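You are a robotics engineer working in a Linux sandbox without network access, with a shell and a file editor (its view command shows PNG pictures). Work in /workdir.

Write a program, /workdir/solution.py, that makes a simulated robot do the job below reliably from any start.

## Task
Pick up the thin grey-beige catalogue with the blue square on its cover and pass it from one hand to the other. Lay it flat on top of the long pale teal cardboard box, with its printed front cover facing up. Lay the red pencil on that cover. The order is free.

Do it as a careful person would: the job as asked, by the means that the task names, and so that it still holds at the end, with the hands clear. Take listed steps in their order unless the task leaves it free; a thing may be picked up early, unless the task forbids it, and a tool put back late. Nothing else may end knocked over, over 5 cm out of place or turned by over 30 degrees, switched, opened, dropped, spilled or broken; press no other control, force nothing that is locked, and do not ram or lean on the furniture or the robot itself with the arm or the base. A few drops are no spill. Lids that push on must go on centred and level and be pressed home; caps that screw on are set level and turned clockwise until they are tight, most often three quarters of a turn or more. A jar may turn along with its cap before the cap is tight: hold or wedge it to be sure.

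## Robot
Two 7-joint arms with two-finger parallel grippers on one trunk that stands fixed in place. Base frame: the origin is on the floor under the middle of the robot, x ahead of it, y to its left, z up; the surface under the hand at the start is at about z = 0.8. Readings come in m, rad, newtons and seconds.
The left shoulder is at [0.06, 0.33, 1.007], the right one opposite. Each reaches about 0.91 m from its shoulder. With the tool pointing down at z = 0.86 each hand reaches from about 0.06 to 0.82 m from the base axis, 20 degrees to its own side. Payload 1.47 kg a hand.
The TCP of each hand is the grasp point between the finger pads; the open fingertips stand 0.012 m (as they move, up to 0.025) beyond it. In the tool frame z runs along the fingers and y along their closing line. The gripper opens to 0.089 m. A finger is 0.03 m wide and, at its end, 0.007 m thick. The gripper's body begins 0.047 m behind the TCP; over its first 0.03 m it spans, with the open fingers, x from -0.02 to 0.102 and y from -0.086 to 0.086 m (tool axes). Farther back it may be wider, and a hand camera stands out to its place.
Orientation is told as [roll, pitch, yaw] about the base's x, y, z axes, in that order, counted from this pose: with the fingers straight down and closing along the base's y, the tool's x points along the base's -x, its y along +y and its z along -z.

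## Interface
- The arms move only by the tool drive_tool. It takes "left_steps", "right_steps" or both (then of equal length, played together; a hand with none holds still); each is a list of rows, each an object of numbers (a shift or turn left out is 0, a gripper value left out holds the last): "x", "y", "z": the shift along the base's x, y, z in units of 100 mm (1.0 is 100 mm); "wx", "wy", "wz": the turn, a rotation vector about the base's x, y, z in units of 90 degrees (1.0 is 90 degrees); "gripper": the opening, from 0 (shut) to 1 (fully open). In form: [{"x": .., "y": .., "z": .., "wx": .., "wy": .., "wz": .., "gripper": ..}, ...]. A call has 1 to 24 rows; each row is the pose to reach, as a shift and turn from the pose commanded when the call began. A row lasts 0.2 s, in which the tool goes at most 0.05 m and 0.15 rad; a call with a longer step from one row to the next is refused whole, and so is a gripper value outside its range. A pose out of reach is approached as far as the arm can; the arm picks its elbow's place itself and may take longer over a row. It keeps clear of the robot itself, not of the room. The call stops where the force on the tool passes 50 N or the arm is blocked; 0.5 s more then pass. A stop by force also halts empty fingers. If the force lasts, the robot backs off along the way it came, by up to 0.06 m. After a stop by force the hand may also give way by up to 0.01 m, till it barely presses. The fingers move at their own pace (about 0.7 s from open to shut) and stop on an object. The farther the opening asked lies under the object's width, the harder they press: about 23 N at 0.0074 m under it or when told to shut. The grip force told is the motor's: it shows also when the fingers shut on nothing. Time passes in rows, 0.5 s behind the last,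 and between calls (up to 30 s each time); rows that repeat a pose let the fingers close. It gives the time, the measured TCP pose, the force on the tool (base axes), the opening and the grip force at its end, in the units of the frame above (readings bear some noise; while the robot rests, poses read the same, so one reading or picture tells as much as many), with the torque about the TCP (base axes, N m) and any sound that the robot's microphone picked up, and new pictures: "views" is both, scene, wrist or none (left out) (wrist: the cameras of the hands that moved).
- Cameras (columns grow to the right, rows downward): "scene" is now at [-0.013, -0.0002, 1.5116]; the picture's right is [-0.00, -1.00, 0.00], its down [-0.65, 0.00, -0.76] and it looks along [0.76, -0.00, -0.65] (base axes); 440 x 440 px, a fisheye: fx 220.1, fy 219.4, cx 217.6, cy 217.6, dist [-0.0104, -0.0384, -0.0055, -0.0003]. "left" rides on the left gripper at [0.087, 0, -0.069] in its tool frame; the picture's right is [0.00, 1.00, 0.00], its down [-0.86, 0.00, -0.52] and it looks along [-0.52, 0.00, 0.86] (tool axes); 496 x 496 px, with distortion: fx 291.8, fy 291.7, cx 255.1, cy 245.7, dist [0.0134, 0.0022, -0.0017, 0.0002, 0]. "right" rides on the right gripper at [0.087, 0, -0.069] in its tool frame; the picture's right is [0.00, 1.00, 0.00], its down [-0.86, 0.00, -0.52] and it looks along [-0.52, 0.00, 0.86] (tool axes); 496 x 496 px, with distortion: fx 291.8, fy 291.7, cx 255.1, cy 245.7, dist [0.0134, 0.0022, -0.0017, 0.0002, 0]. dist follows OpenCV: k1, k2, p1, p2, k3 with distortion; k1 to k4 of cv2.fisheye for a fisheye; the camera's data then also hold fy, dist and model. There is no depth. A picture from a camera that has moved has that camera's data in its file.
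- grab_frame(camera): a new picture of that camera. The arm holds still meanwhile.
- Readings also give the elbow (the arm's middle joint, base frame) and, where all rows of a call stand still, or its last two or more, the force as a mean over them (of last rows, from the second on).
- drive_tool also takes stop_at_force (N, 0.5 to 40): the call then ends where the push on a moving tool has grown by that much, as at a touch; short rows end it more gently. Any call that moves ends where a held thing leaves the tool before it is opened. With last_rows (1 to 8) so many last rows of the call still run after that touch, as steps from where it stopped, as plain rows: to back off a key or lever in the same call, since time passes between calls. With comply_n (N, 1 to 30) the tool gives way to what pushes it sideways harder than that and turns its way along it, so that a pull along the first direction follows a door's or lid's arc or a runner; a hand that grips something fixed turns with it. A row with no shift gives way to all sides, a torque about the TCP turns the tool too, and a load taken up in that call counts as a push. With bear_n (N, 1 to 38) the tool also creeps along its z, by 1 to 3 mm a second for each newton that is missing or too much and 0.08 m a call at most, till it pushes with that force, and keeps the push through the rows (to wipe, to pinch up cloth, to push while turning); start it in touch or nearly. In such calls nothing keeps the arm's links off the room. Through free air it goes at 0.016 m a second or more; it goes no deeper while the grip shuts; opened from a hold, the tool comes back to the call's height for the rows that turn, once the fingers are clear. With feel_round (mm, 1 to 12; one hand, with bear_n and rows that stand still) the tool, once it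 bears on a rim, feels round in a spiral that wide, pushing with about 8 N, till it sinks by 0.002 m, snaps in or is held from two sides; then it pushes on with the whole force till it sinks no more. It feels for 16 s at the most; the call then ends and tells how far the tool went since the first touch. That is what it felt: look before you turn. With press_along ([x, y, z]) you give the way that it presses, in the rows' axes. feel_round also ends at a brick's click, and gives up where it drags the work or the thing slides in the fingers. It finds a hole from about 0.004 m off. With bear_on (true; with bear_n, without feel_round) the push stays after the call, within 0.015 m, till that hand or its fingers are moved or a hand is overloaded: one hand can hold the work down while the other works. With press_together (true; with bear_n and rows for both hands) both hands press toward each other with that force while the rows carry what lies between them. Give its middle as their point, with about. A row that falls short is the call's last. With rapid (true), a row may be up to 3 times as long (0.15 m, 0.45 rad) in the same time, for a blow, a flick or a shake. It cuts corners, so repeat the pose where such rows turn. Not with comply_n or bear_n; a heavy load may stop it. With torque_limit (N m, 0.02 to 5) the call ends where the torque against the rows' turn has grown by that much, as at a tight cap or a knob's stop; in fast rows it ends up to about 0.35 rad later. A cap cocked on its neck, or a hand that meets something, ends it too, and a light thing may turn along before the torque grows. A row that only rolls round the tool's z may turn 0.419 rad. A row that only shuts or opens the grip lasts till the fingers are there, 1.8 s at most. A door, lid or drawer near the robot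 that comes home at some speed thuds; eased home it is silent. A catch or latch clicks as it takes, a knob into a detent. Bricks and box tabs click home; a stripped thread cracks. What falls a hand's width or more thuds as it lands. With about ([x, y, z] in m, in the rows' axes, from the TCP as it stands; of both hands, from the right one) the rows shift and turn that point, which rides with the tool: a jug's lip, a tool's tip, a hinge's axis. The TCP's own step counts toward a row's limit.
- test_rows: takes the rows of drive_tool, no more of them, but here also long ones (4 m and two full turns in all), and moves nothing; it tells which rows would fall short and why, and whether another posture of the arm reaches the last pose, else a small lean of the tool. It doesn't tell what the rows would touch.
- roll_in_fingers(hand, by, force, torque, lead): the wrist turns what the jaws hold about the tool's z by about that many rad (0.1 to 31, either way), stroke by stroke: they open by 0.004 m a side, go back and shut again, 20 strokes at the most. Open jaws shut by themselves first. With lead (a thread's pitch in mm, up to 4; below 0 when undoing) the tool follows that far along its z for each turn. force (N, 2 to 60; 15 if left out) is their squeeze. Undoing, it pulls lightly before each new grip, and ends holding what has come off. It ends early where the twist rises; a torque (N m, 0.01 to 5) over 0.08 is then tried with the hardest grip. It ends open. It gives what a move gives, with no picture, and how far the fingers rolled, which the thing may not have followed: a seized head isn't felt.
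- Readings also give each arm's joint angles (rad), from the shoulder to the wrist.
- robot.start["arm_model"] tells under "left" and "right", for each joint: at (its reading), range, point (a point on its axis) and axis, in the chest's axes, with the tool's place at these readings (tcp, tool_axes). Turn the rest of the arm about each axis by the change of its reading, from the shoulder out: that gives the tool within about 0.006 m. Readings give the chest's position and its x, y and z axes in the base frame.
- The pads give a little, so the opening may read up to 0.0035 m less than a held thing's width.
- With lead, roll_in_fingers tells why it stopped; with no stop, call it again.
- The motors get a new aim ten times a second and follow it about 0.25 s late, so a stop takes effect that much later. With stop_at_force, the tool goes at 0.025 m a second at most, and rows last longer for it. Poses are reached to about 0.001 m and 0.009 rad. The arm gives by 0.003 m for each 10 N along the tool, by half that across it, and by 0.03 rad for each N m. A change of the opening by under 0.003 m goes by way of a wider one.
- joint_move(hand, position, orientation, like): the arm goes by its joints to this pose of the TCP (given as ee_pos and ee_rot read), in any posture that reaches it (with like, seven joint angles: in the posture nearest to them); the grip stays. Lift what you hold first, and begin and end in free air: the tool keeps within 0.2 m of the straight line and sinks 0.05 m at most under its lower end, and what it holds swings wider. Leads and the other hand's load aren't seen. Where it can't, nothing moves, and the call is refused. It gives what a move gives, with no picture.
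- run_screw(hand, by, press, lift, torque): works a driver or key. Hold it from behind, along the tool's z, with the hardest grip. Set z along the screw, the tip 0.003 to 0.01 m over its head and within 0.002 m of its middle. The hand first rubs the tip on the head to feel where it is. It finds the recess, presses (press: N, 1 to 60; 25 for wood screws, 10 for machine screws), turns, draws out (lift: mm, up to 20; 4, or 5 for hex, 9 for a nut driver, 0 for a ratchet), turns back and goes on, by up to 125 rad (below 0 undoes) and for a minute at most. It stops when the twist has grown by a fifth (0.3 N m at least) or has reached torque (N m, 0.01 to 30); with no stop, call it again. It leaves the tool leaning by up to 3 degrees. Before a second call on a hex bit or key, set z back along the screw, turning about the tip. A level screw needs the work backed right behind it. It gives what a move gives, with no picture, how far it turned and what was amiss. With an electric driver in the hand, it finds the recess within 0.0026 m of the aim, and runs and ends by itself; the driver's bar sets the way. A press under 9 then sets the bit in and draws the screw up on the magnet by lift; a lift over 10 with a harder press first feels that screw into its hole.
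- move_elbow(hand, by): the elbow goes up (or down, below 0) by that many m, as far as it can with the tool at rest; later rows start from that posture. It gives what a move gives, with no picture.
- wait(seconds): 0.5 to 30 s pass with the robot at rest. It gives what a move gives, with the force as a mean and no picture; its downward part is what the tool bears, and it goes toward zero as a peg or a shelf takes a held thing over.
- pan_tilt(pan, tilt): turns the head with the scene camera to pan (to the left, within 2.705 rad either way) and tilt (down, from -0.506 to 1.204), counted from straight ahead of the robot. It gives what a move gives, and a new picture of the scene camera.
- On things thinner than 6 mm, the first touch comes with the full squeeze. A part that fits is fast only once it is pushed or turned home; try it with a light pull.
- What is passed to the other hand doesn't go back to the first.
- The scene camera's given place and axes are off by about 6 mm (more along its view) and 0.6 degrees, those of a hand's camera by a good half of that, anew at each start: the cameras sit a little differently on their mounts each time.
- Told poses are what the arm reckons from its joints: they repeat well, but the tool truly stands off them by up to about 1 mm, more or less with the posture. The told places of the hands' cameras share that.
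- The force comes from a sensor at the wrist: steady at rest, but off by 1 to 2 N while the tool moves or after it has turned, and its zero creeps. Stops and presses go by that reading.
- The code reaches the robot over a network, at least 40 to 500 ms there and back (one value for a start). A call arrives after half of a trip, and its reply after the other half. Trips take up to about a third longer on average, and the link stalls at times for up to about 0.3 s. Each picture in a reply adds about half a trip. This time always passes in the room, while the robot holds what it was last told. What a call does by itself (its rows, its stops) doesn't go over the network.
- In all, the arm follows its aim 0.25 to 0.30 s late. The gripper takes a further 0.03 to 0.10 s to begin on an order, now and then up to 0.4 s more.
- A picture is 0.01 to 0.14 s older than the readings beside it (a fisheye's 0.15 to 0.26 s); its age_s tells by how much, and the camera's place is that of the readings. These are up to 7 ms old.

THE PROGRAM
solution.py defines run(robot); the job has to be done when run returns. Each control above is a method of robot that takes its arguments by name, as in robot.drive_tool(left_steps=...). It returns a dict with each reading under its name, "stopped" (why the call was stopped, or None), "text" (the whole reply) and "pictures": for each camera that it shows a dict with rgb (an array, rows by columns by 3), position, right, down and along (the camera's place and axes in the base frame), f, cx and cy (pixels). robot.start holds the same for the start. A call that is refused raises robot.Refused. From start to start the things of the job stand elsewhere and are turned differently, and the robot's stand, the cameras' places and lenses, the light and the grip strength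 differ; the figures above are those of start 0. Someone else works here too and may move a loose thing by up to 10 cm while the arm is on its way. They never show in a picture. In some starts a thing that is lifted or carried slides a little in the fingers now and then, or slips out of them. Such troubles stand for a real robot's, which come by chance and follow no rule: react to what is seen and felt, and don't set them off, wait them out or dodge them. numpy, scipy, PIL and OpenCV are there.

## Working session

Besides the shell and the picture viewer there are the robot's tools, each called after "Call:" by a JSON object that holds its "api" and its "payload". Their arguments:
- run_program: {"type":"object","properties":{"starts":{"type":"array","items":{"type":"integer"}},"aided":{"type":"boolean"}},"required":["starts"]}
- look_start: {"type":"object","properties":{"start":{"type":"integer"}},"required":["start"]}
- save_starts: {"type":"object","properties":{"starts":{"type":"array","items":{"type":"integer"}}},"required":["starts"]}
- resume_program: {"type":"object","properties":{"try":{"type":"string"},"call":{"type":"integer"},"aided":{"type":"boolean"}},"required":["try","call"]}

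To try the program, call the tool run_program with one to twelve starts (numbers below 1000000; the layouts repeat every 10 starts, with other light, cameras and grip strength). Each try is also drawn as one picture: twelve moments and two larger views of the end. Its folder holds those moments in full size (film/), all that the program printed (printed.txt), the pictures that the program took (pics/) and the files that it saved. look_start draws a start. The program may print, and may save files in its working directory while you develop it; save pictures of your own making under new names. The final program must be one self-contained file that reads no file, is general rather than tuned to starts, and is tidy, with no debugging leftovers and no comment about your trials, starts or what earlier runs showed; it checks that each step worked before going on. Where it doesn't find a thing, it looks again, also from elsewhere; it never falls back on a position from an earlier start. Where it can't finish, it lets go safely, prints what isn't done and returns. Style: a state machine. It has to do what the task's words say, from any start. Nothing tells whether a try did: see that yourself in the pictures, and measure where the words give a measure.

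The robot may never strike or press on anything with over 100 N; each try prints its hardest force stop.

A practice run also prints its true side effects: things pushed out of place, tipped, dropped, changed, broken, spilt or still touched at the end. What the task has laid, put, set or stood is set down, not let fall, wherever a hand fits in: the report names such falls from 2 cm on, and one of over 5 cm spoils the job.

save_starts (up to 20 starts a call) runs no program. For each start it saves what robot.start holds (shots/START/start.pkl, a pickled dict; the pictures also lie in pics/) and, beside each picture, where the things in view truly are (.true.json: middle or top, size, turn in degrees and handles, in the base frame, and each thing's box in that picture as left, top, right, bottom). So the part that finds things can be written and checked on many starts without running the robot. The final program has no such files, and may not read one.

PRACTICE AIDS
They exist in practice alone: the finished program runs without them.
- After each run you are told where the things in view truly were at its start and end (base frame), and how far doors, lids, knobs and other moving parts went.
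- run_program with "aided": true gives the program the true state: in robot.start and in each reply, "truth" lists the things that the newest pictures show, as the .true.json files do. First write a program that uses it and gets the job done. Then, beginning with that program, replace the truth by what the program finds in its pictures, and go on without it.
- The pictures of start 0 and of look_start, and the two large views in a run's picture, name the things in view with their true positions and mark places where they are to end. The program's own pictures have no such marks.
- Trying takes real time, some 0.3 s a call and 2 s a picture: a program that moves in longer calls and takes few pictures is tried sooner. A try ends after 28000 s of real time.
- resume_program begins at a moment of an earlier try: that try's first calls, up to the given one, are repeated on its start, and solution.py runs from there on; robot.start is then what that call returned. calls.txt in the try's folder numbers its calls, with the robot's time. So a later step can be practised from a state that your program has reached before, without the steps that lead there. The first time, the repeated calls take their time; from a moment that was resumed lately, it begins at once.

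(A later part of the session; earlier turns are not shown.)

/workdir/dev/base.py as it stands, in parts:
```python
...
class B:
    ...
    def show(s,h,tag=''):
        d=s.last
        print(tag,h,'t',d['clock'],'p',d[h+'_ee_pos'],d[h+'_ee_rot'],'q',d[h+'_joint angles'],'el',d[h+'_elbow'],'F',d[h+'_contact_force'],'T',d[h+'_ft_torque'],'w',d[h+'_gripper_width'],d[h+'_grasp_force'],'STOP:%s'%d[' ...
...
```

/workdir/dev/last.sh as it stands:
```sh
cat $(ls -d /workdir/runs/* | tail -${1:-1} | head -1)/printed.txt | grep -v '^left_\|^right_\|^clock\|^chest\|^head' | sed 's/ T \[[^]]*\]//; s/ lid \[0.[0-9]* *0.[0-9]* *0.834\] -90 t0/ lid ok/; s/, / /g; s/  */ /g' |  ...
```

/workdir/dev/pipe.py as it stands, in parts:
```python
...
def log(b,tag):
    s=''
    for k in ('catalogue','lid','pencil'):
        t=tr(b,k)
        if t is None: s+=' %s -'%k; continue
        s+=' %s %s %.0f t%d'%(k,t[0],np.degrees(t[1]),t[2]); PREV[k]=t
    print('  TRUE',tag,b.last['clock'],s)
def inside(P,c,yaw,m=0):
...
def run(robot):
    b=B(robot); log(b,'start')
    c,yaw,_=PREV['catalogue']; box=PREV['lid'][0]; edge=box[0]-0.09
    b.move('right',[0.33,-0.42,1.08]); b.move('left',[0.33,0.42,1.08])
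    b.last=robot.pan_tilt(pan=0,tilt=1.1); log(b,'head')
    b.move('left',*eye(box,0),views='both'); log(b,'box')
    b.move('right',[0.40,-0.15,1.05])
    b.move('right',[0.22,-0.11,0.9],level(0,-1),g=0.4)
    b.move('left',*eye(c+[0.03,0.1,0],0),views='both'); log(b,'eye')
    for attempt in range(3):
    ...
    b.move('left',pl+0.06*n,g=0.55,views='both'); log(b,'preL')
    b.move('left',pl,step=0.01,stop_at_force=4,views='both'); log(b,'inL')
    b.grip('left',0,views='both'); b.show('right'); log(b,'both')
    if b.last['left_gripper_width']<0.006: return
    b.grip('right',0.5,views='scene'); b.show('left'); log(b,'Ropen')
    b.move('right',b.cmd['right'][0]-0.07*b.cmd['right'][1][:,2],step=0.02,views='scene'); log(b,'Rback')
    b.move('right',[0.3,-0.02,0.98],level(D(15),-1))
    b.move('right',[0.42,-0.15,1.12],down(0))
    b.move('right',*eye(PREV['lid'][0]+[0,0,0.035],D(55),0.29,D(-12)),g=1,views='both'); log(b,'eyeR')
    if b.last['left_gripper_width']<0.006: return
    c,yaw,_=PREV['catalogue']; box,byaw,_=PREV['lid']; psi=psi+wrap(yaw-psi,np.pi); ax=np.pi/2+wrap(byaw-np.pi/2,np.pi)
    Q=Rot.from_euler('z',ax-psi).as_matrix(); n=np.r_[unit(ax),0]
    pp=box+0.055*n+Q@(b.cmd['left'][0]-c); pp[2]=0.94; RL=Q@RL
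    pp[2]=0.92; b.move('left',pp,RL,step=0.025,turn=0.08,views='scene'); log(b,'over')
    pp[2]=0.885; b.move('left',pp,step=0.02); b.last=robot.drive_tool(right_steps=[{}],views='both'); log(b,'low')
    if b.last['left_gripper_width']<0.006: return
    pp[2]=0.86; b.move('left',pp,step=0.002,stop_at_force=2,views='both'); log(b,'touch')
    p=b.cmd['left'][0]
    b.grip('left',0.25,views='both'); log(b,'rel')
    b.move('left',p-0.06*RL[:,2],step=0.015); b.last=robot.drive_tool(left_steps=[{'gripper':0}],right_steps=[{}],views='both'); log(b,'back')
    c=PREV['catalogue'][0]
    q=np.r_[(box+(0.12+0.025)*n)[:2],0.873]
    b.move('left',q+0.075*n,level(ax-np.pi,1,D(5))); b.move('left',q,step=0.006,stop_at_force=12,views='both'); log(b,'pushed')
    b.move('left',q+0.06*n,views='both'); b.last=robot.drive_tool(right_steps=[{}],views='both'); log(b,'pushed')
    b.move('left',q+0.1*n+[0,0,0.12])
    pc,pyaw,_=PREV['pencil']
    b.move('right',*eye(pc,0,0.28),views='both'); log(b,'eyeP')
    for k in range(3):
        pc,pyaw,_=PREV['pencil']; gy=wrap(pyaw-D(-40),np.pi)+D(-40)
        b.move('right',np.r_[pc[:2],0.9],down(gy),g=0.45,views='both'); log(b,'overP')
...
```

```bash
cd /workdir; sh dev/last.sh | sed 's/ el \[[^]]*\]//; s/ q \[[^]]*\]//; s/ pencil \[ 0.457 -0.324 0.804\] -69 t0//' | tail -n +45 | head -70
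```

```text
 right t 58.9 p [0.3186 0.1471 1.1095] [-0.003 -0.208 0.962] F [0.1 -0.2 -0.4] w 0.0889 0.0 
 TRUE eyeR 58.9 catalogue [0.37 0.22 0.931] -144 t1 lid ok
 left t 62.7 p [0.3746 0.382 0.9204] [1.566 0.005 -2.796] F [0.1 -0.3 -0.1] w 0.011 23.2 
 TRUE over 62.7 catalogue [0.37 0.275 0.919] -90 t1 lid ok
 left t 63.7 p [0.375 0.3824 0.8851] [1.566 0.005 -2.796] F [0.0 0.2 0.2] w 0.011 22.8 
 TRUE low 64.5 catalogue [0.37 0.276 0.884] -90 t1 lid ok
 left t 67.3 p [0.3753 0.3821 0.8683] [1.578 0.0 -2.796] F [0.0 0.0 0.4] w 0.0106 22.9 STOP:stopped in row 11 (left hand): the force on the tool changed by as
 TRUE touch 67.3 catalogue [0.37 0.275 0.868] -90 t0 lid ok
grip left t 69.1 p [0.3751 0.3821 0.8672] [1.569 0.003 -2.796] F [-0.1 -0.1 0.2] w 0.0228 0.0 
 TRUE rel 69.1 catalogue [0.37 0.275 0.868] -90 t0 lid ok
 left t 70.8 p [0.3537 0.4384 0.8676] [1.569 0.003 -2.796] F [0.2 0.0 -0.1] w 0.0228 0.1 
 TRUE back 71.9 catalogue [0.37 0.275 0.868] -90 t0 lid ok
 left t 73.2 p [0.3694 0.44 0.8715] [1.478 0.003 -3.14] F [0.2 0.3 0.1] w 0.0 18.8 
 left t 76.8 p [0.3689 0.3645 0.8724] [1.483 0.002 -3.138] F [-0.1 -0.3 3.2] w 0.0 18.7 
 TRUE pushed 76.8 catalogue [0.369 0.22 0.868] -90 t0 lid ok
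 left t 77.8 p [0.3695 0.4252 0.8719] [1.48 0.004 -3.138] F [-0.1 0.3 -0.2] w 0.0 18.8 
 TRUE pushed 78.7 catalogue [0.369 0.22 0.868] -90 t0 lid ok
 left t 80.1 p [0.3692 0.4651 0.9925] [1.476 0.003 -3.136] F [0.3 -0.3 -0.4] w 0.0 18.3 
 right t 83.7 p [0.4935 -0.3242 0.9946] [-0.002 0.264 0.002] F [-0.1 -0.1 -0.3] w 0.0889 0.0 
 TRUE eyeP 83.7 catalogue [0.369 0.22 0.868] -90 t0 lid ok
 right t 86.5 p [0.4563 -0.3241 0.8997] [0.002 0.003 -1.199] F [0.2 -0.2 0.1] w 0.0395 0.0 
 TRUE overP 86.5 catalogue [0.369 0.22 0.868] -90 t0 lid ok
 right t 87.6 p [0.4568 -0.3244 0.84] [0.0 0.005 -1.203] F [-0.1 -0.1 -0.3] w 0.0395 0.0 
 right t 89.0 p [0.4558 -0.3247 0.8254] [0.0 0.003 -1.203] F [-0.2 -0.4 0.1] w 0.0395 0.1 
grip right t 90.1 p [0.4569 -0.3248 0.8253] [0.002 0.003 -1.201] F [0.0 -0.3 0.3] w 0.0076 23.1 
 TRUE gripP 90.1 catalogue [0.369 0.22 0.868] -90 t0 lid ok pencil [ 0.457 -0.324 0.804] -69 t1
 right t 91.4 p [0.4565 -0.3241 0.9398] [0.002 0.004 -1.202] F [0.3 -0.1 -0.1] w 0.0076 22.3 
 TRUE liftP 91.4 catalogue [0.369 0.22 0.868] -90 t0 lid ok pencil [ 0.457 -0.324 0.918] -69 t2
 right t 94.8 p [0.3684 0.2201 0.9402] [0.0 -0.003 -1.573] F [-0.1 0.1 0.3] w 0.0076 22.8 
 TRUE carP 94.8 catalogue [0.369 0.22 0.868] -90 t0 lid ok pencil [0.368 0.221 0.919] -90 t2
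 right t 95.7 p [0.3681 0.2208 0.9118] [0.0 0.0 -1.569] F [-0.4 0.0 0.6] w 0.0072 22.9 
 right t 97.9 p [0.3685 0.2197 0.8994] [-0.002 -0.001 -1.569] F [-0.1 -0.6 0.4] w 0.0072 23.3 STOP:stopped in row 8 (right hand): the force on the tool changed
grip right t 99.0 p [0.3685 0.2197 0.8994] [-0.002 -0.001 -1.569] F [0.3 -0.5 -0.3] w 0.0262 0.0 
 TRUE relP 99.0 catalogue [0.369 0.22 0.868] -90 t0 lid ok pencil [0.368 0.22 0.878] -90 t0
 right t 100.3 p [0.3683 0.2201 0.9799] [0.0 -0.001 -1.569] F [-0.1 -0.3 0.1] w 0.0262 0.1 
 right t 105.3 p [0.3187 0.1474 1.1098] [-0.003 -0.206 0.958] F [-0.1 -0.3 0.0] w 0.0889 0.0 
 TRUE end 105.3 catalogue [0.369 0.22 0.868] -90 t0 lid ok pencil [0.368 0.22 0.878] -90 t0
```

View /workdir/runs/010_start0/film.png

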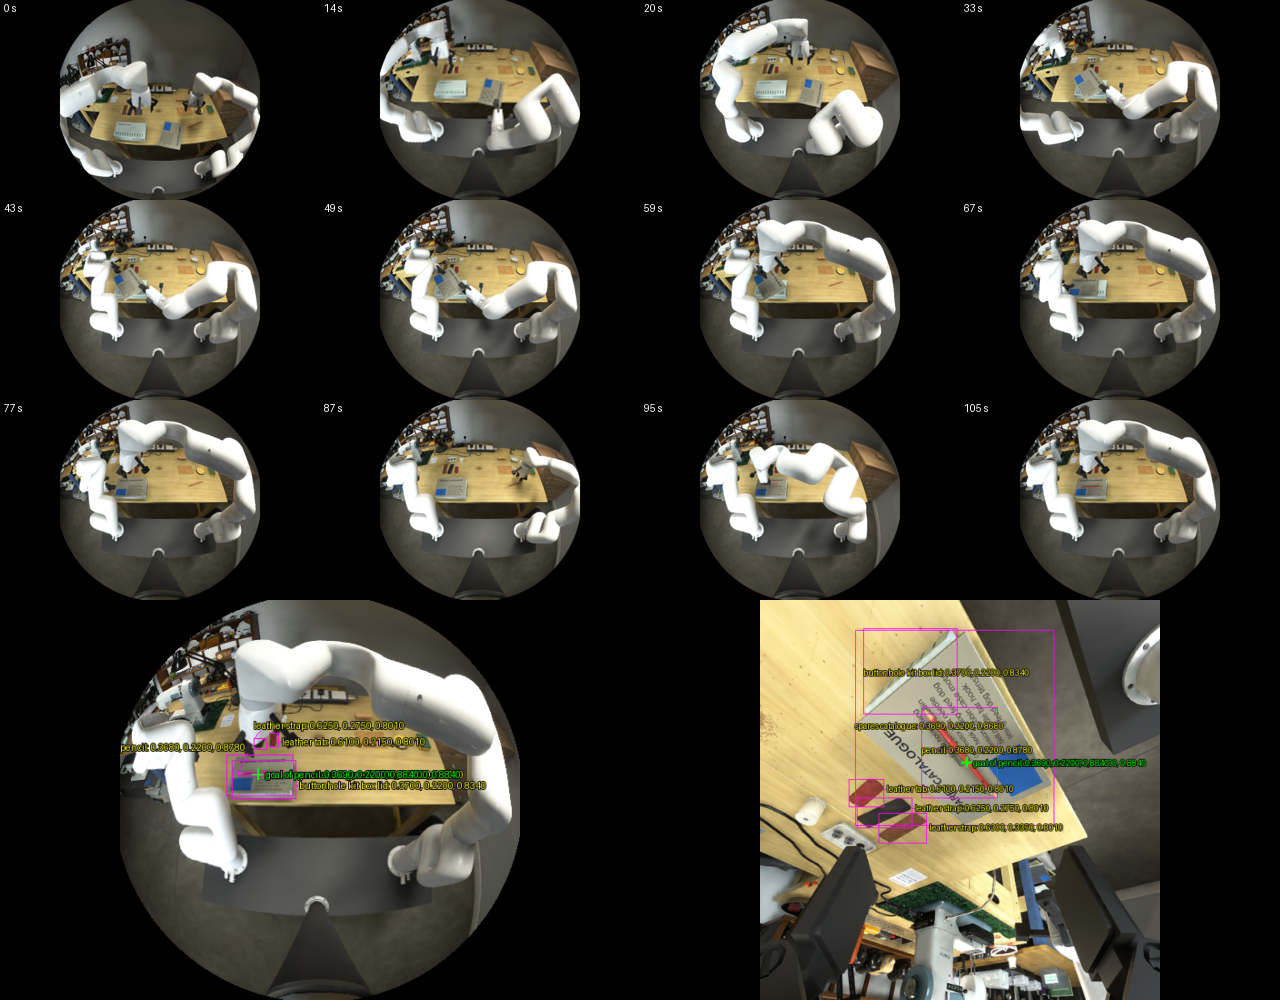

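```bash
cd /workdir/dev; df -h /workdir | tail -1; cat > rec.py <<'EOF'


# ---- practice-only recorder ----
import sys as _sys, pickle as _pickle, json as _json, traceback as _tb, builtins as _bi, time as _time
_inner_run = run
class _Rec:
    def __init__(s, robot):
        s.r = robot; s.start = robot.start; s.Refused = robot.Refused; s.recs = []; s.prev = {}; s.n = 0; s.events = []
        s.note('start', {}, robot.start)
    def note(s, name, kw, r):
        if name == 'test_rows': return
        T = {}
        for t in r.get('truth') or []:
            for k in ('catalogue', 'box lid', 'pencil'):
                if t['name'].endswith(k): T[k] = t
        line = ''
        for k, t in T.items():
            v = (tuple(t['centre']), t['yaw'], t['tilt'])
            if s.prev.get(k) != v: line += ' %s %s %.0f t%d' % (k, t['centre'], t['yaw'], t['tilt'])
            s.prev[k] = v
        if 'clock' in r:
            for h in ('left', 'right'):
                if h + '_steps' in kw or kw.get('hand') == h:
                    print('   #%d t%.0f %s p%s r%s q%s F%s T%s w%.4f %s' % (s.n, r['clock'], h[0].upper(), r[h + '_ee_pos'], [round(v, 2) for v in r[h + '_ee_rot']], [round(v, 2) for v in r[h + '_joint angles']], r[h + '_contact_force'], r[h + '_ft_torque'], r[h + '_gripper_width'], 'STOP ' + r['stopped'][:110] if r['stopped'] else ''))
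            for l in r['text'].split('\n'):
                if not l.startswith(('left_', 'right_', 'clock', 'chest', 'head', 'left joints', 'right joints', 'stopped')): print('   #%d TEXT %s' % (s.n, l[:200]))
        if line: print('   #%d TRUE%s' % (s.n, line))
        s.recs.append({'n': s.n, 'name': name, 'truth': T, 'pictures': {c: {k: v for k, v in p.items() if k != 'rgb'} for c, p in (r.get('pictures') or {}).items()},
                       'read': {k: v for k, v in r.items() if k not in ('pictures', 'truth', 'text', 'arm_model')}, 'tag': getattr(s, 'tag', '')})
    def __getattr__(s, name):
        f = getattr(s.r, name)
        def g(**kw):
            s.n += 1; r = f(**kw); s.note(name, kw, r); return r
        return g
def run(robot):
    out = _sys.stdout; f = open('log.txt', 'w'); _sys.stdout = f; rec = _Rec(robot); t0 = _time.process_time()
    try: _inner_run(rec)
    except BaseException: _tb.print_exc(file=f)
    _sys.stdout = out; f.close()
    _pickle.dump(rec.recs, open('recs.pkl', 'wb'))
    L = [l.rstrip() for l in open('log.txt') if not l.startswith(('   #', ' left', ' right', 'grip', '  TRUE'))]
    print('\n'.join(L[-3:])[-300:], 'cpu %.0f' % (_time.process_time() - t0))
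EOF
sed -i 's/q=np.r_\[(box+(0.12+0.025)\*n)\[:2\],0.873\]/q=np.r_[(box+(0.12+0.025)*n)[:2],0.875]/; s/D(55),0.29,D(-12)/D(45),0.29,D(-12)/g' pipe.py
sed -i 's/^        d=s.last$/        return\n        d=s.last/' base.py
sed -i "s/    print('  TRUE',tag,b.last\['clock'\],s)/    print('   # --',tag); b.r.recs[-1]['tag']=tag/; s/b=B(robot); log/b=B(robot); log/" pipe.py
cat base.py pipe.py rec.py > ../solution.py
```

```text
/dev/vda        252G  1.5G   80G   2% /
```

Call:
{"api": "run_program", "payload": {"starts": [1,2,3,4,5,6,7,8,9], "aided": true}}

```text
start 1: the program crashed; ended at 15 s after 6 calls; force stops 0; side effects: none; picture: runs/011_start1/film.png
truly, at the start (base frame, m): spares catalogue middle [0.346, -0.174, 0.805], turned 86.0 degrees; buttonhole kit box lid middle [0.37, 0.17, 0.834], turned -90.0 degrees; pencil middle [0.465, -0.448, 0.804], turned -92.0 degrees; leather tab middle [0.61, 0.165, 0.801], turned -83.0 degrees; leather wax tin middle [0.61, -0.45, 0.811], turned -90.0 degrees; heavy thread spool middle [0.72, 0.125, 0.822], turned -90.0 degrees; leather panel middle [0.62, -0.3, 0.801], turned -87.0 degrees; leather strap middle [0.625, 0.225, 0.801], turned -95.0 degrees; sponge middle [0.62, -0.58, 0.816]; leather strap middle [0.63, 0.285, 0.801], turned -86.0 degrees; empty bobbin middle [0.76, 0.24, 0.809], turned -90.0 degrees; bobbin tray middle [0.76, 0.24, 0.806], turned -94.0 degrees; nail brush middle [0.77, -0.28, 0.817], turned -85.0 degrees; full bobbin middle [0.76, 0.272, 0.809], turned -90.0 degrees
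truly, at the end (base frame, m): spares catalogue middle [0.346, -0.174, 0.805], turned 86.0 degrees; buttonhole kit box lid middle [0.37, 0.17, 0.834], turned -90.0 degrees; pencil middle [0.465, -0.448, 0.804], turned -92.0 degrees; buttonhole kit box middle [0.37, 0.17, 0.829], turned -90.0 degrees; leather tab middle [0.61, 0.165, 0.801], turned -83.0 degrees; leather strap middle [0.625, 0.225, 0.801], turned -95.0 degrees; leather strap middle [0.63, 0.285, 0.801], turned -86.0 degrees; leather panel middle [0.62, -0.3, 0.801], turned -87.0 degrees; heavy thread spool middle [0.72, 0.125, 0.822], turned -90.0 degrees
Traceback (most recent call last):
  File "solution.py", line 218, in run
    _pickle.dump(rec.recs, open('recs.pkl', 'wb'))
    ~~~~~~~~~~~~^^^^^^^^^^^^^^^^^^^^^^^^^^^^^^^^^^
AttributeError: Can't get local object '_Rec.__getattr__.<locals>.g'

start 2: the program crashed; ended at 29 s after 14 calls; force stops 0; side effects: catalogue was dragged, not carried; picture: runs/011_start2/film.png
truly, at the start (base frame, m): spares catalogue middle [0.322, -0.074, 0.805], turned 179.0 degrees; buttonhole kit box lid middle [0.32, 0.22, 0.834], turned -90.0 degrees; pencil middle [0.401, -0.226, 0.804], turned -26.0 degrees; leather tab middle [0.56, 0.215, 0.801], turned -83.0 degrees; leather strap middle [0.575, 0.275, 0.801], turned -95.0 degrees; heavy thread spool middle [0.67, 0.175, 0.822], turned -90.0 degrees; leather panel middle [0.57, -0.25, 0.801], turned -87.0 degrees; leather strap middle [0.58, 0.335, 0.801], turned -86.0 degrees; empty bobbin middle [0.71, 0.258, 0.809], turned -90.0 degrees; leather wax tin middle [0.56, -0.4, 0.811], turned -90.0 degrees; empty bobbin middle [0.71, 0.29, 0.809], turned -90.0 degrees; bobbin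 tray middle [0.71, 0.29, 0.806], turned -94.0 degrees; nail brush middle [0.72, -0.23, 0.817], turned -85.0 degrees; dip dish middle [0.72, -0.37, 0.815], turned -90.0 degrees
truly, at the end (base frame, m): spares catalogue middle [0.372, -0.091, 0.805], turned 179.0 degrees; buttonhole kit box lid middle [0.32, 0.22, 0.834], turned -90.0 degrees; pencil middle [0.401, -0.226, 0.804], turned -26.0 degrees; buttonhole kit box middle [0.32, 0.22, 0.829], turned -90.0 degrees; leather tab middle [0.56, 0.215, 0.801], turned -83.0 degrees; heavy thread spool middle [0.67, 0.175, 0.822], turned -90.0 degrees; leather strap middle [0.575, 0.275, 0.801], turned -95.0 degrees; leather panel middle [0.57, -0.25, 0.801], turned -87.0 degrees; leather strap middle [0.58, 0.335, 0.801], turned -86.0 degrees
Traceback (most recent call last):
  File "solution.py", line 218, in run
    _pickle.dump(rec.recs, open('recs.pkl', 'wb'))
    ~~~~~~~~~~~~^^^^^^^^^^^^^^^^^^^^^^^^^^^^^^^^^^
AttributeError: Can't get local object '_Rec.__getattr__.<locals>.g'

start 3: the program crashed; ended at 13 s after 6 calls; force stops 0; side effects: none; picture: runs/011_start3/film.png
truly, at the start (base frame, m): spares catalogue middle [0.319, -0.109, 0.805], turned -35.0 degrees; buttonhole kit box lid middle [0.32, 0.17, 0.834], turned -90.0 degrees; pencil middle [0.385, -0.441, 0.804], turned 28.0 degrees; leather wax tin middle [0.56, -0.45, 0.811], turned -90.0 degrees; leather panel middle [0.57, -0.3, 0.801], turned -87.0 degrees; sponge middle [0.57, -0.58, 0.816]; leather tab middle [0.56, 0.165, 0.801], turned -83.0 degrees; heavy thread spool middle [0.67, 0.125, 0.822], turned -90.0 degrees; dip dish middle [0.72, -0.42, 0.815], turned -90.0 degrees; leather strap middle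 [0.575, 0.225, 0.801], turned -95.0 degrees; nail brush middle [0.72, -0.28, 0.817], turned -85.0 degrees; empty bobbin middle [0.71, 0.208, 0.809], turned -90.0 degrees; leather strap middle [0.58, 0.285, 0.801], turned -86.0 degrees; empty bobbin middle [0.71, 0.24, 0.809], turned -90.0 degrees; bobbin tray middle [0.71, 0.24, 0.806], turned -94.0 degrees; full bobbin middle [0.71, 0.272, 0.809], turned -90.0 degrees
truly, at the end (base frame, m): spares catalogue middle [0.319, -0.109, 0.805], turned -35.0 degrees; buttonhole kit box lid middle [0.32, 0.17, 0.834], turned -90.0 degrees; pencil middle [0.385, -0.441, 0.804], turned 28.0 degrees; buttonhole kit box middle [0.32, 0.17, 0.829], turned -90.0 degrees; leather tab middle [0.56, 0.165, 0.801], turned -83.0 degrees; leather strap middle [0.575, 0.225, 0.801], turned -95.0 degrees; leather panel middle [0.57, -0.3, 0.801], turned -87.0 degrees; leather strap middle [0.58, 0.285, 0.801], turned -86.0 degrees; heavy thread spool middle [0.67, 0.125, 0.822], turned -90.0 degrees
Traceback (most recent call last):
  File "solution.py", line 218, in run
    _pickle.dump(rec.recs, open('recs.pkl', 'wb'))
    ~~~~~~~~~~~~^^^^^^^^^^^^^^^^^^^^^^^^^^^^^^^^^^
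AttributeError: Can't get local object '_Rec.__getattr__.<locals>.g'

start 4: the program crashed; ended at 110 s after 53 calls; force stops 0; side effects: none; picture: runs/011_start4/film.png
truly, at the start (base frame, m): spares catalogue middle [0.317, -0.095, 0.805], turned 23.0 degrees; buttonhole kit box lid middle [0.32, 0.22, 0.834], turned -90.0 degrees; pencil middle [0.419, -0.388, 0.804], turned 64.0 degrees; leather wax tin middle [0.56, -0.4, 0.811], turned -90.0 degrees; leather panel middle [0.57, -0.25, 0.801], turned -87.0 degrees; leather tab middle [0.56, 0.215, 0.801], turned -83.0 degrees; sponge middle [0.57, -0.53, 0.816]; heavy thread spool middle [0.67, 0.175, 0.822], turned -90.0 degrees; dip dish middle [0.72, -0.37, 0.815], turned -90.0 degrees; nail brush middle [0.72, -0.23, 0.817], turned -85.0 degrees; leather strap middle [0.575, 0.275, 0.801], turned -95.0 degrees; leather strap middle [0.58, 0.335, 0.801], turned -86.0 degrees; bobbin tray middle [0.71, 0.29, 0.806], turned -94.0 degrees; sewing machine oil bottle middle [0.85, -0.37, 0.856], turned -90.0 degrees; full bobbin middle [0.71, 0.322, 0.809], turned -90.0 degrees; art brush middle [0.79, -0.51, 0.805], turned -10.0 degrees
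truly, at the end (base frame, m): spares catalogue middle [0.321, 0.221, 0.868], turned 90.0 degrees; buttonhole kit box lid middle [0.32, 0.22, 0.834], turned -90.0 degrees; pencil middle [0.32, 0.221, 0.878], turned 90.0 degrees; buttonhole kit box middle [0.32, 0.22, 0.829], turned -90.0 degrees; leather strap middle [0.58, 0.335, 0.801], turned -86.0 degrees; leather strap middle [0.575, 0.275, 0.801], turned -95.0 degrees; leather tab middle [0.56, 0.215, 0.801], turned -83.0 degrees
truly, parts that move: knee lever turns from 0 (shut) to 12 (open) degrees: -0 at the start, -0 to -0 on the way, -0 at the end
Traceback (most recent call last):
  File "solution.py", line 218, in run
    _pickle.dump(rec.recs, open('recs.pkl', 'wb'))
    ~~~~~~~~~~~~^^^^^^^^^^^^^^^^^^^^^^^^^^^^^^^^^^
AttributeError: Can't get local object '_Rec.__getattr__.<locals>.g'

start 5: the program crashed; ended at 118 s after 53 calls; force stops 0; side effects: none; picture: runs/011_start5/film.png
truly, at the start (base frame, m): spares catalogue middle [0.313, -0.024, 0.805], turned 169.0 degrees; buttonhole kit box lid middle [0.32, 0.22, 0.834], turned -90.0 degrees; pencil middle [0.308, -0.273, 0.804], turned 51.0 degrees; leather panel middle [0.57, -0.25, 0.801], turned -87.0 degrees; leather tab middle [0.56, 0.215, 0.801], turned -83.0 degrees; leather wax tin middle [0.56, -0.4, 0.811], turned -90.0 degrees; leather strap middle [0.575, 0.275, 0.801], turned -95.0 degrees; nail brush middle [0.72, -0.23, 0.817], turned -85.0 degrees; heavy thread spool middle [0.67, 0.175, 0.822], turned -90.0 degrees; leather strap middle [0.58, 0.335, 0.801], turned -86.0 degrees; dip dish middle [0.72, -0.37, 0.815], turned -90.0 degrees
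truly, at the end (base frame, m): spares catalogue middle [0.322, 0.221, 0.868], turned -90.0 degrees; buttonhole kit box lid middle [0.32, 0.22, 0.834], turned -90.0 degrees; pencil middle [0.371, -0.327, 0.804], turned 49.0 degrees; buttonhole kit box middle [0.32, 0.22, 0.829], turned -90.0 degrees; leather strap middle [0.58, 0.335, 0.801], turned -86.0 degrees; leather strap middle [0.575, 0.275, 0.801], turned -95.0 degrees; leather tab middle [0.56, 0.215, 0.801], turned -83.0 degrees
truly, parts that move: knee lever turns from 0 (shut) to 12 (open) degrees: -0 at the start, -0 to -0 on the way, -0 at the end
Traceback (most recent call last):
  File "solution.py", line 218, in run
    _pickle.dump(rec.recs, open('recs.pkl', 'wb'))
    ~~~~~~~~~~~~^^^^^^^^^^^^^^^^^^^^^^^^^^^^^^^^^^
AttributeError: Can't get local object '_Rec.__getattr__.<locals>.g'

start 6: the program crashed; ended at 25 s after 14 calls; force stops 0; side effects: catalogue was dragged, not carried; picture: runs/011_start6/film.png
truly, at the start (base frame, m): spares catalogue middle [0.304, -0.055, 0.805], turned 0.0 degrees; buttonhole kit box lid middle [0.32, 0.22, 0.834], turned -90.0 degrees; pencil middle [0.307, -0.246, 0.804], turned -51.0 degrees; leather panel middle [0.57, -0.25, 0.801], turned -87.0 degrees; leather wax tin middle [0.56, -0.4, 0.811], turned -90.0 degrees; leather tab middle [0.56, 0.215, 0.801], turned -83.0 degrees; leather strap middle [0.575, 0.275, 0.801], turned -95.0 degrees; nail brush middle [0.72, -0.23, 0.817], turned -85.0 degrees; heavy thread spool middle [0.67, 0.175, 0.822], turned -90.0 degrees; leather strap middle [0.58, 0.335, 0.801], turned -86.0 degrees; dip dish middle [0.72, -0.37, 0.815], turned -90.0 degrees; sponge middle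 [0.57, -0.53, 0.816]
truly, at the end (base frame, m): spares catalogue middle [0.399, -0.049, 0.805], turned -2.0 degrees; buttonhole kit box lid middle [0.32, 0.22, 0.834], turned -90.0 degrees; pencil middle [0.307, -0.246, 0.804], turned -51.0 degrees; buttonhole kit box middle [0.32, 0.22, 0.829], turned -90.0 degrees; leather tab middle [0.56, 0.215, 0.801], turned -83.0 degrees; leather strap middle [0.575, 0.275, 0.801], turned -95.0 degrees; heavy thread spool middle [0.67, 0.175, 0.822], turned -90.0 degrees; leather panel middle [0.57, -0.25, 0.801], turned -87.0 degrees; leather strap middle [0.58, 0.335, 0.801], turned -86.0 degrees
Traceback (most recent call last):
  File "solution.py", line 218, in run
    _pickle.dump(rec.recs, open('recs.pkl', 'wb'))
    ~~~~~~~~~~~~^^^^^^^^^^^^^^^^^^^^^^^^^^^^^^^^^^
AttributeError: Can't get local object '_Rec.__getattr__.<locals>.g'

start 7: the program crashed; ended at 105 s after 53 calls; force stops 0; side effects: none; picture: runs/011_start7/film.png
truly, at the start (base frame, m): spares catalogue middle [0.262, -0.162, 0.805], turned -173.0 degrees; buttonhole kit box lid middle [0.27, 0.22, 0.834], turned -90.0 degrees; pencil middle [0.428, -0.074, 0.804], turned -66.0 degrees; leather panel middle [0.52, -0.25, 0.801], turned -87.0 degrees; leather wax tin middle [0.51, -0.4, 0.811], turned -90.0 degrees; nail brush middle [0.67, -0.23, 0.817], turned -85.0 degrees; leather tab middle [0.51, 0.215, 0.801], turned -83.0 degrees; leather strap middle [0.525, 0.275, 0.801], turned -95.0 degrees; heavy thread spool middle [0.62, 0.175, 0.822], turned -90.0 degrees; dip dish middle [0.67, -0.37, 0.815], turned -90.0 degrees; leather strap middle [0.53, 0.335, 0.801], turned -86.0 degrees; empty bobbin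 middle [0.66, 0.258, 0.809], turned -90.0 degrees; sponge middle [0.52, -0.53, 0.816]; empty bobbin middle [0.66, 0.29, 0.809], turned -90.0 degrees; bobbin tray middle [0.66, 0.29, 0.806], turned -94.0 degrees
truly, at the end (base frame, m): spares catalogue middle [0.271, 0.221, 0.868], turned -90.0 degrees; buttonhole kit box lid middle [0.27, 0.219, 0.834], turned -90.0 degrees; pencil middle [0.271, 0.221, 0.878], turned -90.0 degrees; buttonhole kit box middle [0.27, 0.219, 0.829], turned -90.0 degrees; leather tab middle [0.51, 0.215, 0.801], turned -83.0 degrees; leather strap middle [0.525, 0.275, 0.801], turned -95.0 degrees; leather strap middle [0.53, 0.335, 0.801], turned -86.0 degrees; heavy thread spool middle [0.62, 0.175, 0.822], turned -90.0 degrees
truly, parts that move: clutch knob turns from 0 (shut) to 60 (open) degrees: 0 at the start, 0 to 0 on the way, 0 at the end; knee lever turns from 0 (shut) to 12 (open) degrees: -0 at the start, -0 to -0 on the way, -0 at the end
Traceback (most recent call last):
  File "solution.py", line 218, in run
    _pickle.dump(rec.recs, open('recs.pkl', 'wb'))
    ~~~~~~~~~~~~^^^^^^^^^^^^^^^^^^^^^^^^^^^^^^^^^^
AttributeError: Can't get local object '_Rec.__getattr__.<locals>.g'

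start 8: the program crashed; ended at 49 s after 41 calls; force stops 0; side effects: catalogue is still touched; picture: runs/011_start8/film.png
truly, at the start (base frame, m): spares catalogue middle [0.305, -0.092, 0.805], turned 109.0 degrees; buttonhole kit box lid middle [0.32, 0.22, 0.834], turned -90.0 degrees; pencil middle [0.364, -0.281, 0.804], turned -175.0 degrees; leather panel middle [0.57, -0.25, 0.801], turned -87.0 degrees; leather wax tin middle [0.56, -0.4, 0.811], turned -90.0 degrees; leather tab middle [0.56, 0.215, 0.801], turned -83.0 degrees; sponge middle [0.57, -0.53, 0.816]; nail brush middle [0.72, -0.23, 0.817], turned -85.0 degrees; dip dish middle [0.72, -0.37, 0.815], turned -90.0 degrees; leather strap middle [0.575, 0.275, 0.801], turned -95.0 degrees; heavy thread spool middle [0.67, 0.175, 0.822], turned -90.0 degrees; leather strap middle [0.58, 0.335, 0.801], turned -86.0 degrees
truly, at the end (base frame, m): spares catalogue middle [0.403, 0.081, 0.932], turned 109.0 degrees; buttonhole kit box lid middle [0.323, 0.22, 0.834], turned -90.0 degrees; pencil middle [0.364, -0.281, 0.804], turned -175.0 degrees; leather tab middle [0.56, 0.215, 0.801], turned -83.0 degrees; leather strap middle [0.575, 0.275, 0.801], turned -95.0 degrees; leather strap middle [0.58, 0.335, 0.801], turned -86.0 degrees; heavy thread spool middle [0.67, 0.175, 0.822], turned -90.0 degrees; empty bobbin middle [0.71, 0.258, 0.809], turned -90.0 degrees; empty bobbin middle [0.71, 0.29, 0.809], turned -90.0 degrees; bobbin tray middle [0.71, 0.29, 0.806], turned -94.0 degrees; full bobbin middle [0.71, 0.322, 0.809], turned -90.0 degrees
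Traceback (most recent call last):
  File "solution.py", line 218, in run
    _pickle.dump(rec.recs, open('recs.pkl', 'wb'))
    ~~~~~~~~~~~~^^^^^^^^^^^^^^^^^^^^^^^^^^^^^^^^^^
AttributeError: Can't get local object '_Rec.__getattr__.<locals>.g'

start 9: the program crashed; ended at 114 s after 53 calls; force stops 0; side effects: none; picture: runs/011_start9/film.png
truly, at the start (base frame, m): spares catalogue middle [0.36, -0.054, 0.805], turned 171.0 degrees; buttonhole kit box lid middle [0.37, 0.22, 0.834], turned -90.0 degrees; pencil middle [0.33, -0.304, 0.804], turned -135.0 degrees; leather tab middle [0.61, 0.215, 0.801], turned -83.0 degrees; leather strap middle [0.625, 0.275, 0.801], turned -95.0 degrees; leather strap middle [0.63, 0.335, 0.801], turned -86.0 degrees; heavy thread spool middle [0.72, 0.175, 0.822], turned -90.0 degrees; leather panel middle [0.62, -0.25, 0.801], turned -87.0 degrees; leather wax tin middle [0.61, -0.4, 0.811], turned -90.0 degrees; empty bobbin middle [0.76, 0.258, 0.809], turned -90.0 degrees; empty bobbin middle [0.76, 0.29, 0.809], turned -90.0 degrees; bobbin tray middle [0.76, 0.29, 0.806], turned -94.0 degrees; full bobbin middle [0.76, 0.322, 0.809], turned -90.0 degrees; sponge middle [0.62, -0.53, 0.816]
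truly, at the end (base frame, m): spares catalogue middle [0.37, 0.221, 0.868], turned -90.0 degrees; buttonhole kit box lid middle [0.37, 0.22, 0.834], turned -90.0 degrees; pencil middle [0.371, 0.221, 0.878], turned 90.0 degrees; buttonhole kit box middle [0.37, 0.22, 0.829], turned -90.0 degrees; leather strap middle [0.63, 0.335, 0.801], turned -86.0 degrees; leather strap middle [0.625, 0.275, 0.801], turned -95.0 degrees; leather tab middle [0.61, 0.215, 0.801], turned -83.0 degrees
truly, parts that move: knee lever turns from 0 (shut) to 12 (open) degrees: -0 at the start, -0 to -0 on the way, -0 at the end
Traceback (most recent call last):
  File "solution.py", line 218, in run
    _pickle.dump(rec.recs, open('recs.pkl', 'wb'))
    ~~~~~~~~~~~~^^^^^^^^^^^^^^^^^^^^^^^^^^^^^^^^^^
AttributeError: Can't get local object '_Rec.__getattr__.<locals>.g'
```

```bash
cd /workdir/runs; sed -i "s/'tag': getattr(s, 'tag', '')/'tag': ''/" ../dev/rec.py; c(){ sed 's/, / /g; s/ T\[[^]]*\]//; s/  */ /g' | cut -c1-200; }; for s in 2 6; do echo == $s; tail -n +12 011_start$s/log.txt | c| head -20; done; for s in 1 3; do echo == $s; tail -n 6 011_start$s/log.txt | c; done; echo == 5; grep -B3 -A3 'TRUE.*pencil' 011_start5/log.txt | tail -9 | c
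```

```text
== 2
 #8 t21 L p[0.3825 0.0262 1.0558] r[0.0 0.26 -0.0] q[1.06 0.05 -0.41 1.71 0.18 1.59 -2.51] F[-0.2 0.4 0.6] w0.0888 
 # -- eye2
grasp (np.float64(0.16659942815845136) np.float64(0.08726646259971647) array([ 0.198 -0.095]) np.float64(0.019999999999999983) np.float64(0.010000000000000009)) 5.0
 #10 t23 R p[0.1643 -0.0981 0.8699] r[-1.51 0.0 1.65] q[1.82 0.2 0.34 2.77 -1.08 1.65 -1.7] F[-0.4 -0.2 -0.3] w0.0356 
 #11 t25 R p[0.1637 -0.0977 0.8091] r[-1.51 -0.0 1.65] q[1.96 0.48 0.17 2.67 -1.12 1.57 -1.53] F[-0.1 -0.5 0.0] w0.0356 
 #11 TRUE catalogue [0.372 -0.091 0.805] 179 t0
 #12 t25 L p[0.3825 0.0263 1.0557] r[0.0 0.26 -0.0] q[1.06 0.05 -0.41 1.71 0.18 1.59 -2.51] F[-0.3 0.4 0.1] w0.0888 
 #12 t25 R p[0.1636 -0.0984 0.8092] r[-1.5 0.0 1.66] q[1.96 0.48 0.17 2.68 -1.12 1.57 -1.53] F[0.0 -0.2 -0.3] w0.0356 
 # -- pre
 #13 t28 R p[0.1625 -0.0968 0.8703] r[-1.5 -0.0 1.66] q[1.94 0.19 0.22 2.77 -1.07 1.62 -1.71] F[0.5 -0.4 -0.2] w0.0356 
 #14 t28 L p[0.3825 0.0263 1.0557] r[0.0 0.26 -0.0] q[1.06 0.05 -0.41 1.71 0.18 1.59 -2.51] F[-0.2 0.6 0.0] w0.0888 
 # -- eye2
NO GRASP every row is in reach
== 6
 #8 t19 L p[0.3643 0.0455 1.0555] r[0.0 0.26 0.0] q[1.15 -0.05 -0.48 1.81 0.14 1.57 -2.48] F[0.6 -0.2 -0.2] w0.0888 
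 # -- eye2
grasp (np.float64(0.34603736598404533) np.float64(0.17453292519943295) array([ 0.198 -0.074]) np.float64(0.038) np.float64(6.938893903907228e-18)) 10.0
 #10 t20 R p[0.1456 -0.0831 0.8703] r[-1.5 -0.0 1.75] q[1.81 0.21 0.41 2.77 -1.11 1.66 -1.7] F[0.5 -0.2 0.2] w0.0356 
 #11 t22 R p[0.1468 -0.0832 0.8088] r[-1.5 -0.0 1.74] q[1.87 0.5 0.3 2.67 -1.18 1.64 -1.51] F[-0.3 -0.2 0.7] w0.0356 
 #11 TRUE catalogue [0.399 -0.049 0.805] -2 t0
 #12 t23 L p[0.3643 0.0455 1.0555] r[0.0 0.26 0.0] q[1.15 -0.05 -0.48 1.81 0.14 1.57 -2.48] F[0.5 0.2 0.0] w0.0888 
 #12 t23 R p[0.1468 -0.0832 0.8092] r[-1.5 -0.0 1.75] q[1.87 0.5 0.3 2.67 -1.18 1.63 -1.51] F[0.1 -0.1 0.4] w0.0356 
 # -- pre
 #13 t24 R p[0.1462 -0.0831 0.8707] r[-1.5 -0.0 1.75] q[1.84 0.2 0.37 2.77 -1.11 1.65 -1.7] F[0.4 -0.2 0.6] w0.0356 
 #14 t25 L p[0.3643 0.0454 1.0555] r[0.0 0.26 0.0] q[1.15 -0.05 -0.48 1.81 0.14 1.57 -2.48] F[0.8 -0.1 -0.1] w0.0888 
 # -- eye2
NO GRASP every row is in reach
== 1
 b.move('right',[0.22,-0.11,0.9],level(0,-1),g=0.4)
 ~~~~~~^^^^^^^^^^^^^^^^^^^^^^^^^^^^^^^^^^^^^^^^^^^^
 File "solution.py" line 33 in move
 print('SHORT',[l for l in s.last['text'].split('\n') if 'reach' in l]); s.cmd[h]=s.pose(h); raise SystemExit
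 ^^^^^^^^^^^^^^^^
SystemExit
== 3
 b.move('right',[0.22,-0.11,0.9],level(0,-1),g=0.4)
 ~~~~~~^^^^^^^^^^^^^^^^^^^^^^^^^^^^^^^^^^^^^^^^^^^^
 File "solution.py" line 33 in move
 print('SHORT',[l for l in s.last['text'].split('\n') if 'reach' in l]); s.cmd[h]=s.pose(h); raise SystemExit
 ^^^^^^^^^^^^^^^^
SystemExit
== 5
 #43 t97 R p[0.308 -0.2725 0.9006] r[0.0 0.0 -2.25] q[0.81 -0.83 -0.56 2.82 -0.46 1.11 -0.27] F[1.1 1.3 -1.5] w0.0406 
 # -- overP
 #44 t98 R p[0.3079 -0.2726 0.8402] r[-0.0 -0.0 -2.25] q[0.81 -0.68 -0.68 2.92 -0.55 0.86 -0.26] F[1.2 1.1 -0.9] w0.0402 
 #44 TRUE pencil [0.37 -0.326 0.804] 49 t99
 #45 t100 R p[0.3079 -0.2722 0.8261] r[0.0 -0.0 -2.25] q[0.81 -0.62 -0.7 2.94 -0.56 0.79 -0.26] F[0.2 0.1 0.0] w0.0402 
 #45 TRUE pencil [0.371 -0.327 0.804] 49 t108
 #46 t101 R p[0.308 -0.2723 0.8261] r[0.0 0.0 -2.25] q[0.81 -0.63 -0.7 2.94 -0.56 0.79 -0.26] F[0.5 -0.5 -0.1] w0.0000 
 # -- gripP
 #47 t103 R p[0.3085 -0.2719 0.9404] r[0.0 0.0 -2.25] q[0.83 -0.89 -0.52 2.73 -0.41 1.25 -0.27] F[0.3 0.2 -0.3] w0.0000 
```

```bash
cd /workdir/runs; c(){ sed 's/, / /g; s/ T\[[^]]*\]//; s/  */ /g' | cut -c1-210; }; tail -n +15 011_start8/log.txt | c | head -24; echo; grep -h 'TEXT' 011*/log.txt | cut -c8-150 | sort | uniq -c | sort -rn | head; grep -h '^grasp\|^H' 011*/log.txt | sed 's/np.float64//g' | cut -c1-150
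```

```text
 #27 t21 R p[0.1687 -0.0755 0.8695] r[-1.51 0.0 1.74] q[2.0 0.19 0.13 2.79 -1.19 1.59 -1.72] F[0.6 -0.1 0.9] w0.0357 
 #28 t23 R p[0.1687 -0.0756 0.8088] r[-1.51 0.0 1.74] q[2.03 0.47 0.08 2.69 -1.22 1.53 -1.54] F[0.3 0.6 1.0] w0.0357 
 #29 t24 L p[0.3653 0.0081 1.0561] r[0.0 0.26 0.0] q[1.09 0.04 -0.38 1.72 0.18 1.58 -2.45] F[0.1 0.3 -0.6] w0.0888 
 #29 t24 R p[0.1689 -0.0758 0.8087] r[-1.5 0.0 1.74] q[2.03 0.47 0.08 2.69 -1.22 1.53 -1.54] F[0.7 0.2 1.0] w0.0357 
 # -- pre
 #30 t26 R p[0.1975 -0.0704 0.8089] r[-1.5 0.0 1.74] q[1.97 0.46 0.02 2.71 -1.32 1.51 -1.53] F[-0.2 0.2 0.1] w0.0357 
 #31 t27 L p[0.3653 0.008 1.0561] r[0.0 0.26 0.0] q[1.09 0.04 -0.38 1.72 0.18 1.58 -2.45] F[0.5 0.1 -0.2] w0.0888 
 #31 t27 R p[0.1974 -0.0704 0.809] r[-1.51 0.0 1.74] q[1.98 0.47 0.02 2.71 -1.32 1.51 -1.53] F[-0.2 0.1 -0.4] w0.0115 
 #31 TRUE catalogue [0.305 -0.092 0.807] 109 t1
 # -- closed
 #32 t30 L p[0.4199 0.3607 1.1199] r[-0.01 0.0 -0.0] q[0.88 -0.54 -0.69 1.96 -0.33 1.61 -2.89] F[0.3 0.0 0.3] w0.0888 
 #33 t31 R p[0.1969 -0.0704 0.8497] r[-1.56 0.0 1.75] q[1.98 0.34 0.04 2.76 -1.29 1.59 -1.61] F[0.0 -0.1 -3.4] w0.0111 
 #33 TRUE catalogue [0.305 -0.091 0.847] 110 t1
 # -- lift
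H [0.4 0.08] beta psi phr gam [100. 109. 9. 0.]
 #34 t33 R p[0.1976 -0.0706 0.8948] r[-1.57 0.0 1.74] q[1.98 0.12 0.06 2.83 -1.28 1.63 -1.75] F[0.4 -0.4 -3.6] w0.0111 
 #34 TRUE catalogue [0.306 -0.091 0.893] 110 t1
 # -- up
 #35 t35 R p[0.2925 0.1025 0.9349] r[-1.57 -0.0 1.74] q[1.76 0.29 -0.19 2.38 -1.68 1.45 -2.03] F[-0.4 -0.1 -3.3] w0.0111 
 #35 TRUE catalogue [0.403 0.082 0.932] 109 t2
 # -- H
 #36 t37 L p[0.4662 0.1295 1.1409] r[0.0 0.26 0.0] q[0.96 0.22 -0.68 1.29 0.22 1.93 -2.81] F[0.1 0.0 0.0] w0.0888 
 #36 TRUE catalogue [0.403 0.081 0.932] 109 t2
 # -- eyeH

      1 TEXT right hand out of reach, approached as far as the arm can: row 5 (row 5: the arm would meet the other arm; short by 0.004 m and 0.052 rad)
      1 EXT right hand out of reach, approached as far as the arm can: row 13 (row 13: the arm would meet the robot's body; short by 0.013 m and 0.122 
      1 EXT right hand out of reach, approached as far as the arm can: row 13 (row 13: the arm would meet the robot's body; short by 0.012 m and 0.105 
grasp ((0.16659942815845136), (0.08726646259971647), array([ 0.198, -0.095]), (0.019999999999999983), (0.010000000000000009)) 5.0
grasp ((0.29975576910421026), (0.17453292519943295), array([ 0.195, -0.076]), (0.04), (-0.04)) 10.0
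H [0.32 0.22] beta psi phr gam [13. 73. 60.  0.]
grasp ((0.3062518881133691), (0.17453292519943295), array([ 0.198, -0.065]), (0.04), (0.02000000000000001)) 10.0
H [0.32 0.22] beta psi phr gam [-21.  33.  54.  10.]
grasp ((0.34603736598404533), (0.17453292519943295), array([ 0.198, -0.074]), (0.038), (6.938893903907228e-18)) 10.0
grasp ((0.3112422625532045), (0.0), array([ 0.15 , -0.152]), (0.033999999999999996), (-0.009999999999999995)) 0.0
H [0.27 0.2 ] beta psi phr gam [ 8. 71. 63.  0.]
grasp ((0.11593899332550037), (0.17453292519943295), array([ 0.197, -0.07 ]), (0.013999999999999978), (-0.04)) 10.0
H [0.4  0.08] beta psi phr gam [100. 109.   9.   0.]
grasp ((0.31806410589024026), (0.08726646259971647), array([ 0.248, -0.084]), (0.038), (0.02000000000000001)) 5.0
H [0.37 0.22] beta psi phr gam [-14.  37.  51.  20.]
```

```bash
cd /workdir/runs; c(){ sed 's/, / /g; s/ T\[[^]]*\]//; s/  */ /g' | cut -c1-210; }; tail -n +39 011_start8/log.txt | c | head -7; grep -h '#[1256] t.* R' 011_start1/log.txt 011_start3/log.txt | c; cd ../dev; python3 - <<'EOF'
import cv2,numpy as np,glob
ims=[]
for s in (2,4,5,6,7,8,9):
    f=sorted(glob.glob(f'/workdir/runs/011_start{s}/pics/*_left.png'))
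    ims.append(cv2.imread(f[2]))
for s in (4,5,7,9,8):
    L=open(f'/workdir/runs/011_start{s}/log.txt').read().split('\n')
    i=[k for k,l in enumerate(L) if l.endswith('-- eyeH')][0]; n=int(L[i-1].split()[0][1:])
    f=[x for x in sorted(glob.glob(f'/workdir/runs/011_start{s}/pics/*_left.png')) if int(x.split('/')[-1][:3])>=n][0]
    ims.append(cv2.imread(f))
ims=[cv2.resize(i,(330,330),interpolation=cv2.INTER_AREA) for i in ims]
cv2.imwrite('/workdir/pics/m.png',np.vstack([np.hstack(ims[i:i+4]) for i in range(0,12,4)]))
EOF
```

```text
 #37 t40 L p[0.4196 0.3799 1.0999] r[-0.0 -0.0 1.23] q[0.72 -0.51 -0.63 2.03 -0.3 1.54 -1.76] F[-0.6 -0.1 2.1] w0.0888 
 #38 t45 L p[0.3425 0.2569 0.9819] r[1.58 -0.0 -2.81] q[0.32 -0.47 -1.04 2.87 1.08 1.42 -0.94] F[0.3 0.3 0.4] w0.0888 
 #39 t46 L p[0.3498 0.2382 0.9334] r[1.56 -0.01 -2.81] q[0.58 -0.15 -1.21 2.85 1.25 1.53 -1.2] F[-4.2 -1.3 18.7] w0.0468 
 #39 TRUE box lid [0.321 0.219 0.833] -90 t0
 # -- preL
 #40 t48 L p[0.3521 0.2387 0.9327] r[1.54 -0.01 -2.8] q[0.57 -0.18 -1.19 2.85 1.24 1.49 -1.17] F[-2.2 -1.7 14.4] w0.0468 STOP stopped in row 1 (left hand): the force on the tool changed by as much as was asked;
 #40 TRUE box lid [0.322 0.22 0.833] -90 t0
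 #1 t1 R p[0.3296 -0.4197 1.0801] r[0.0 -0.0 0.0] q[-0.99 -0.76 0.43 2.28 0.29 1.57 2.48] F[0.1 -0.1 0.4] w0.0888 
 #5 t12 R p[0.3996 -0.1506 1.0499] r[-0.0 0.0 -0.0] q[-1.05 -0.94 0.99 2.06 0.75 1.68 2.94] F[-0.1 -0.5 0.3] w0.0888 
 #6 t15 R p[0.2804 -0.1238 0.95] r[-1.08 -0.3 1.08] q[0.16 -1.74 1.51 2.84 0.7 1.0 2.89] F[0.0 -0.6 -0.2] w0.0356 
 #1 t1 R p[0.3304 -0.4193 1.0796] r[0.0 -0.01 0.0] q[-0.92 -0.74 0.39 2.29 0.27 1.55 2.51] F[0.2 0.1 0.2] w0.0888 
 #5 t10 R p[0.3996 -0.1494 1.0499] r[-0.0 0.0 -0.0] q[-1.03 -0.92 1.0 2.06 0.73 1.67 2.95] F[-0.1 -0.3 0.5] w0.0888 
 #6 t13 R p[0.2796 -0.1237 0.9493] r[-1.09 -0.29 1.09] q[0.17 -1.71 1.51 2.85 0.68 0.99 2.91] F[3.5 -1.0 -1.7] w0.0352 
```

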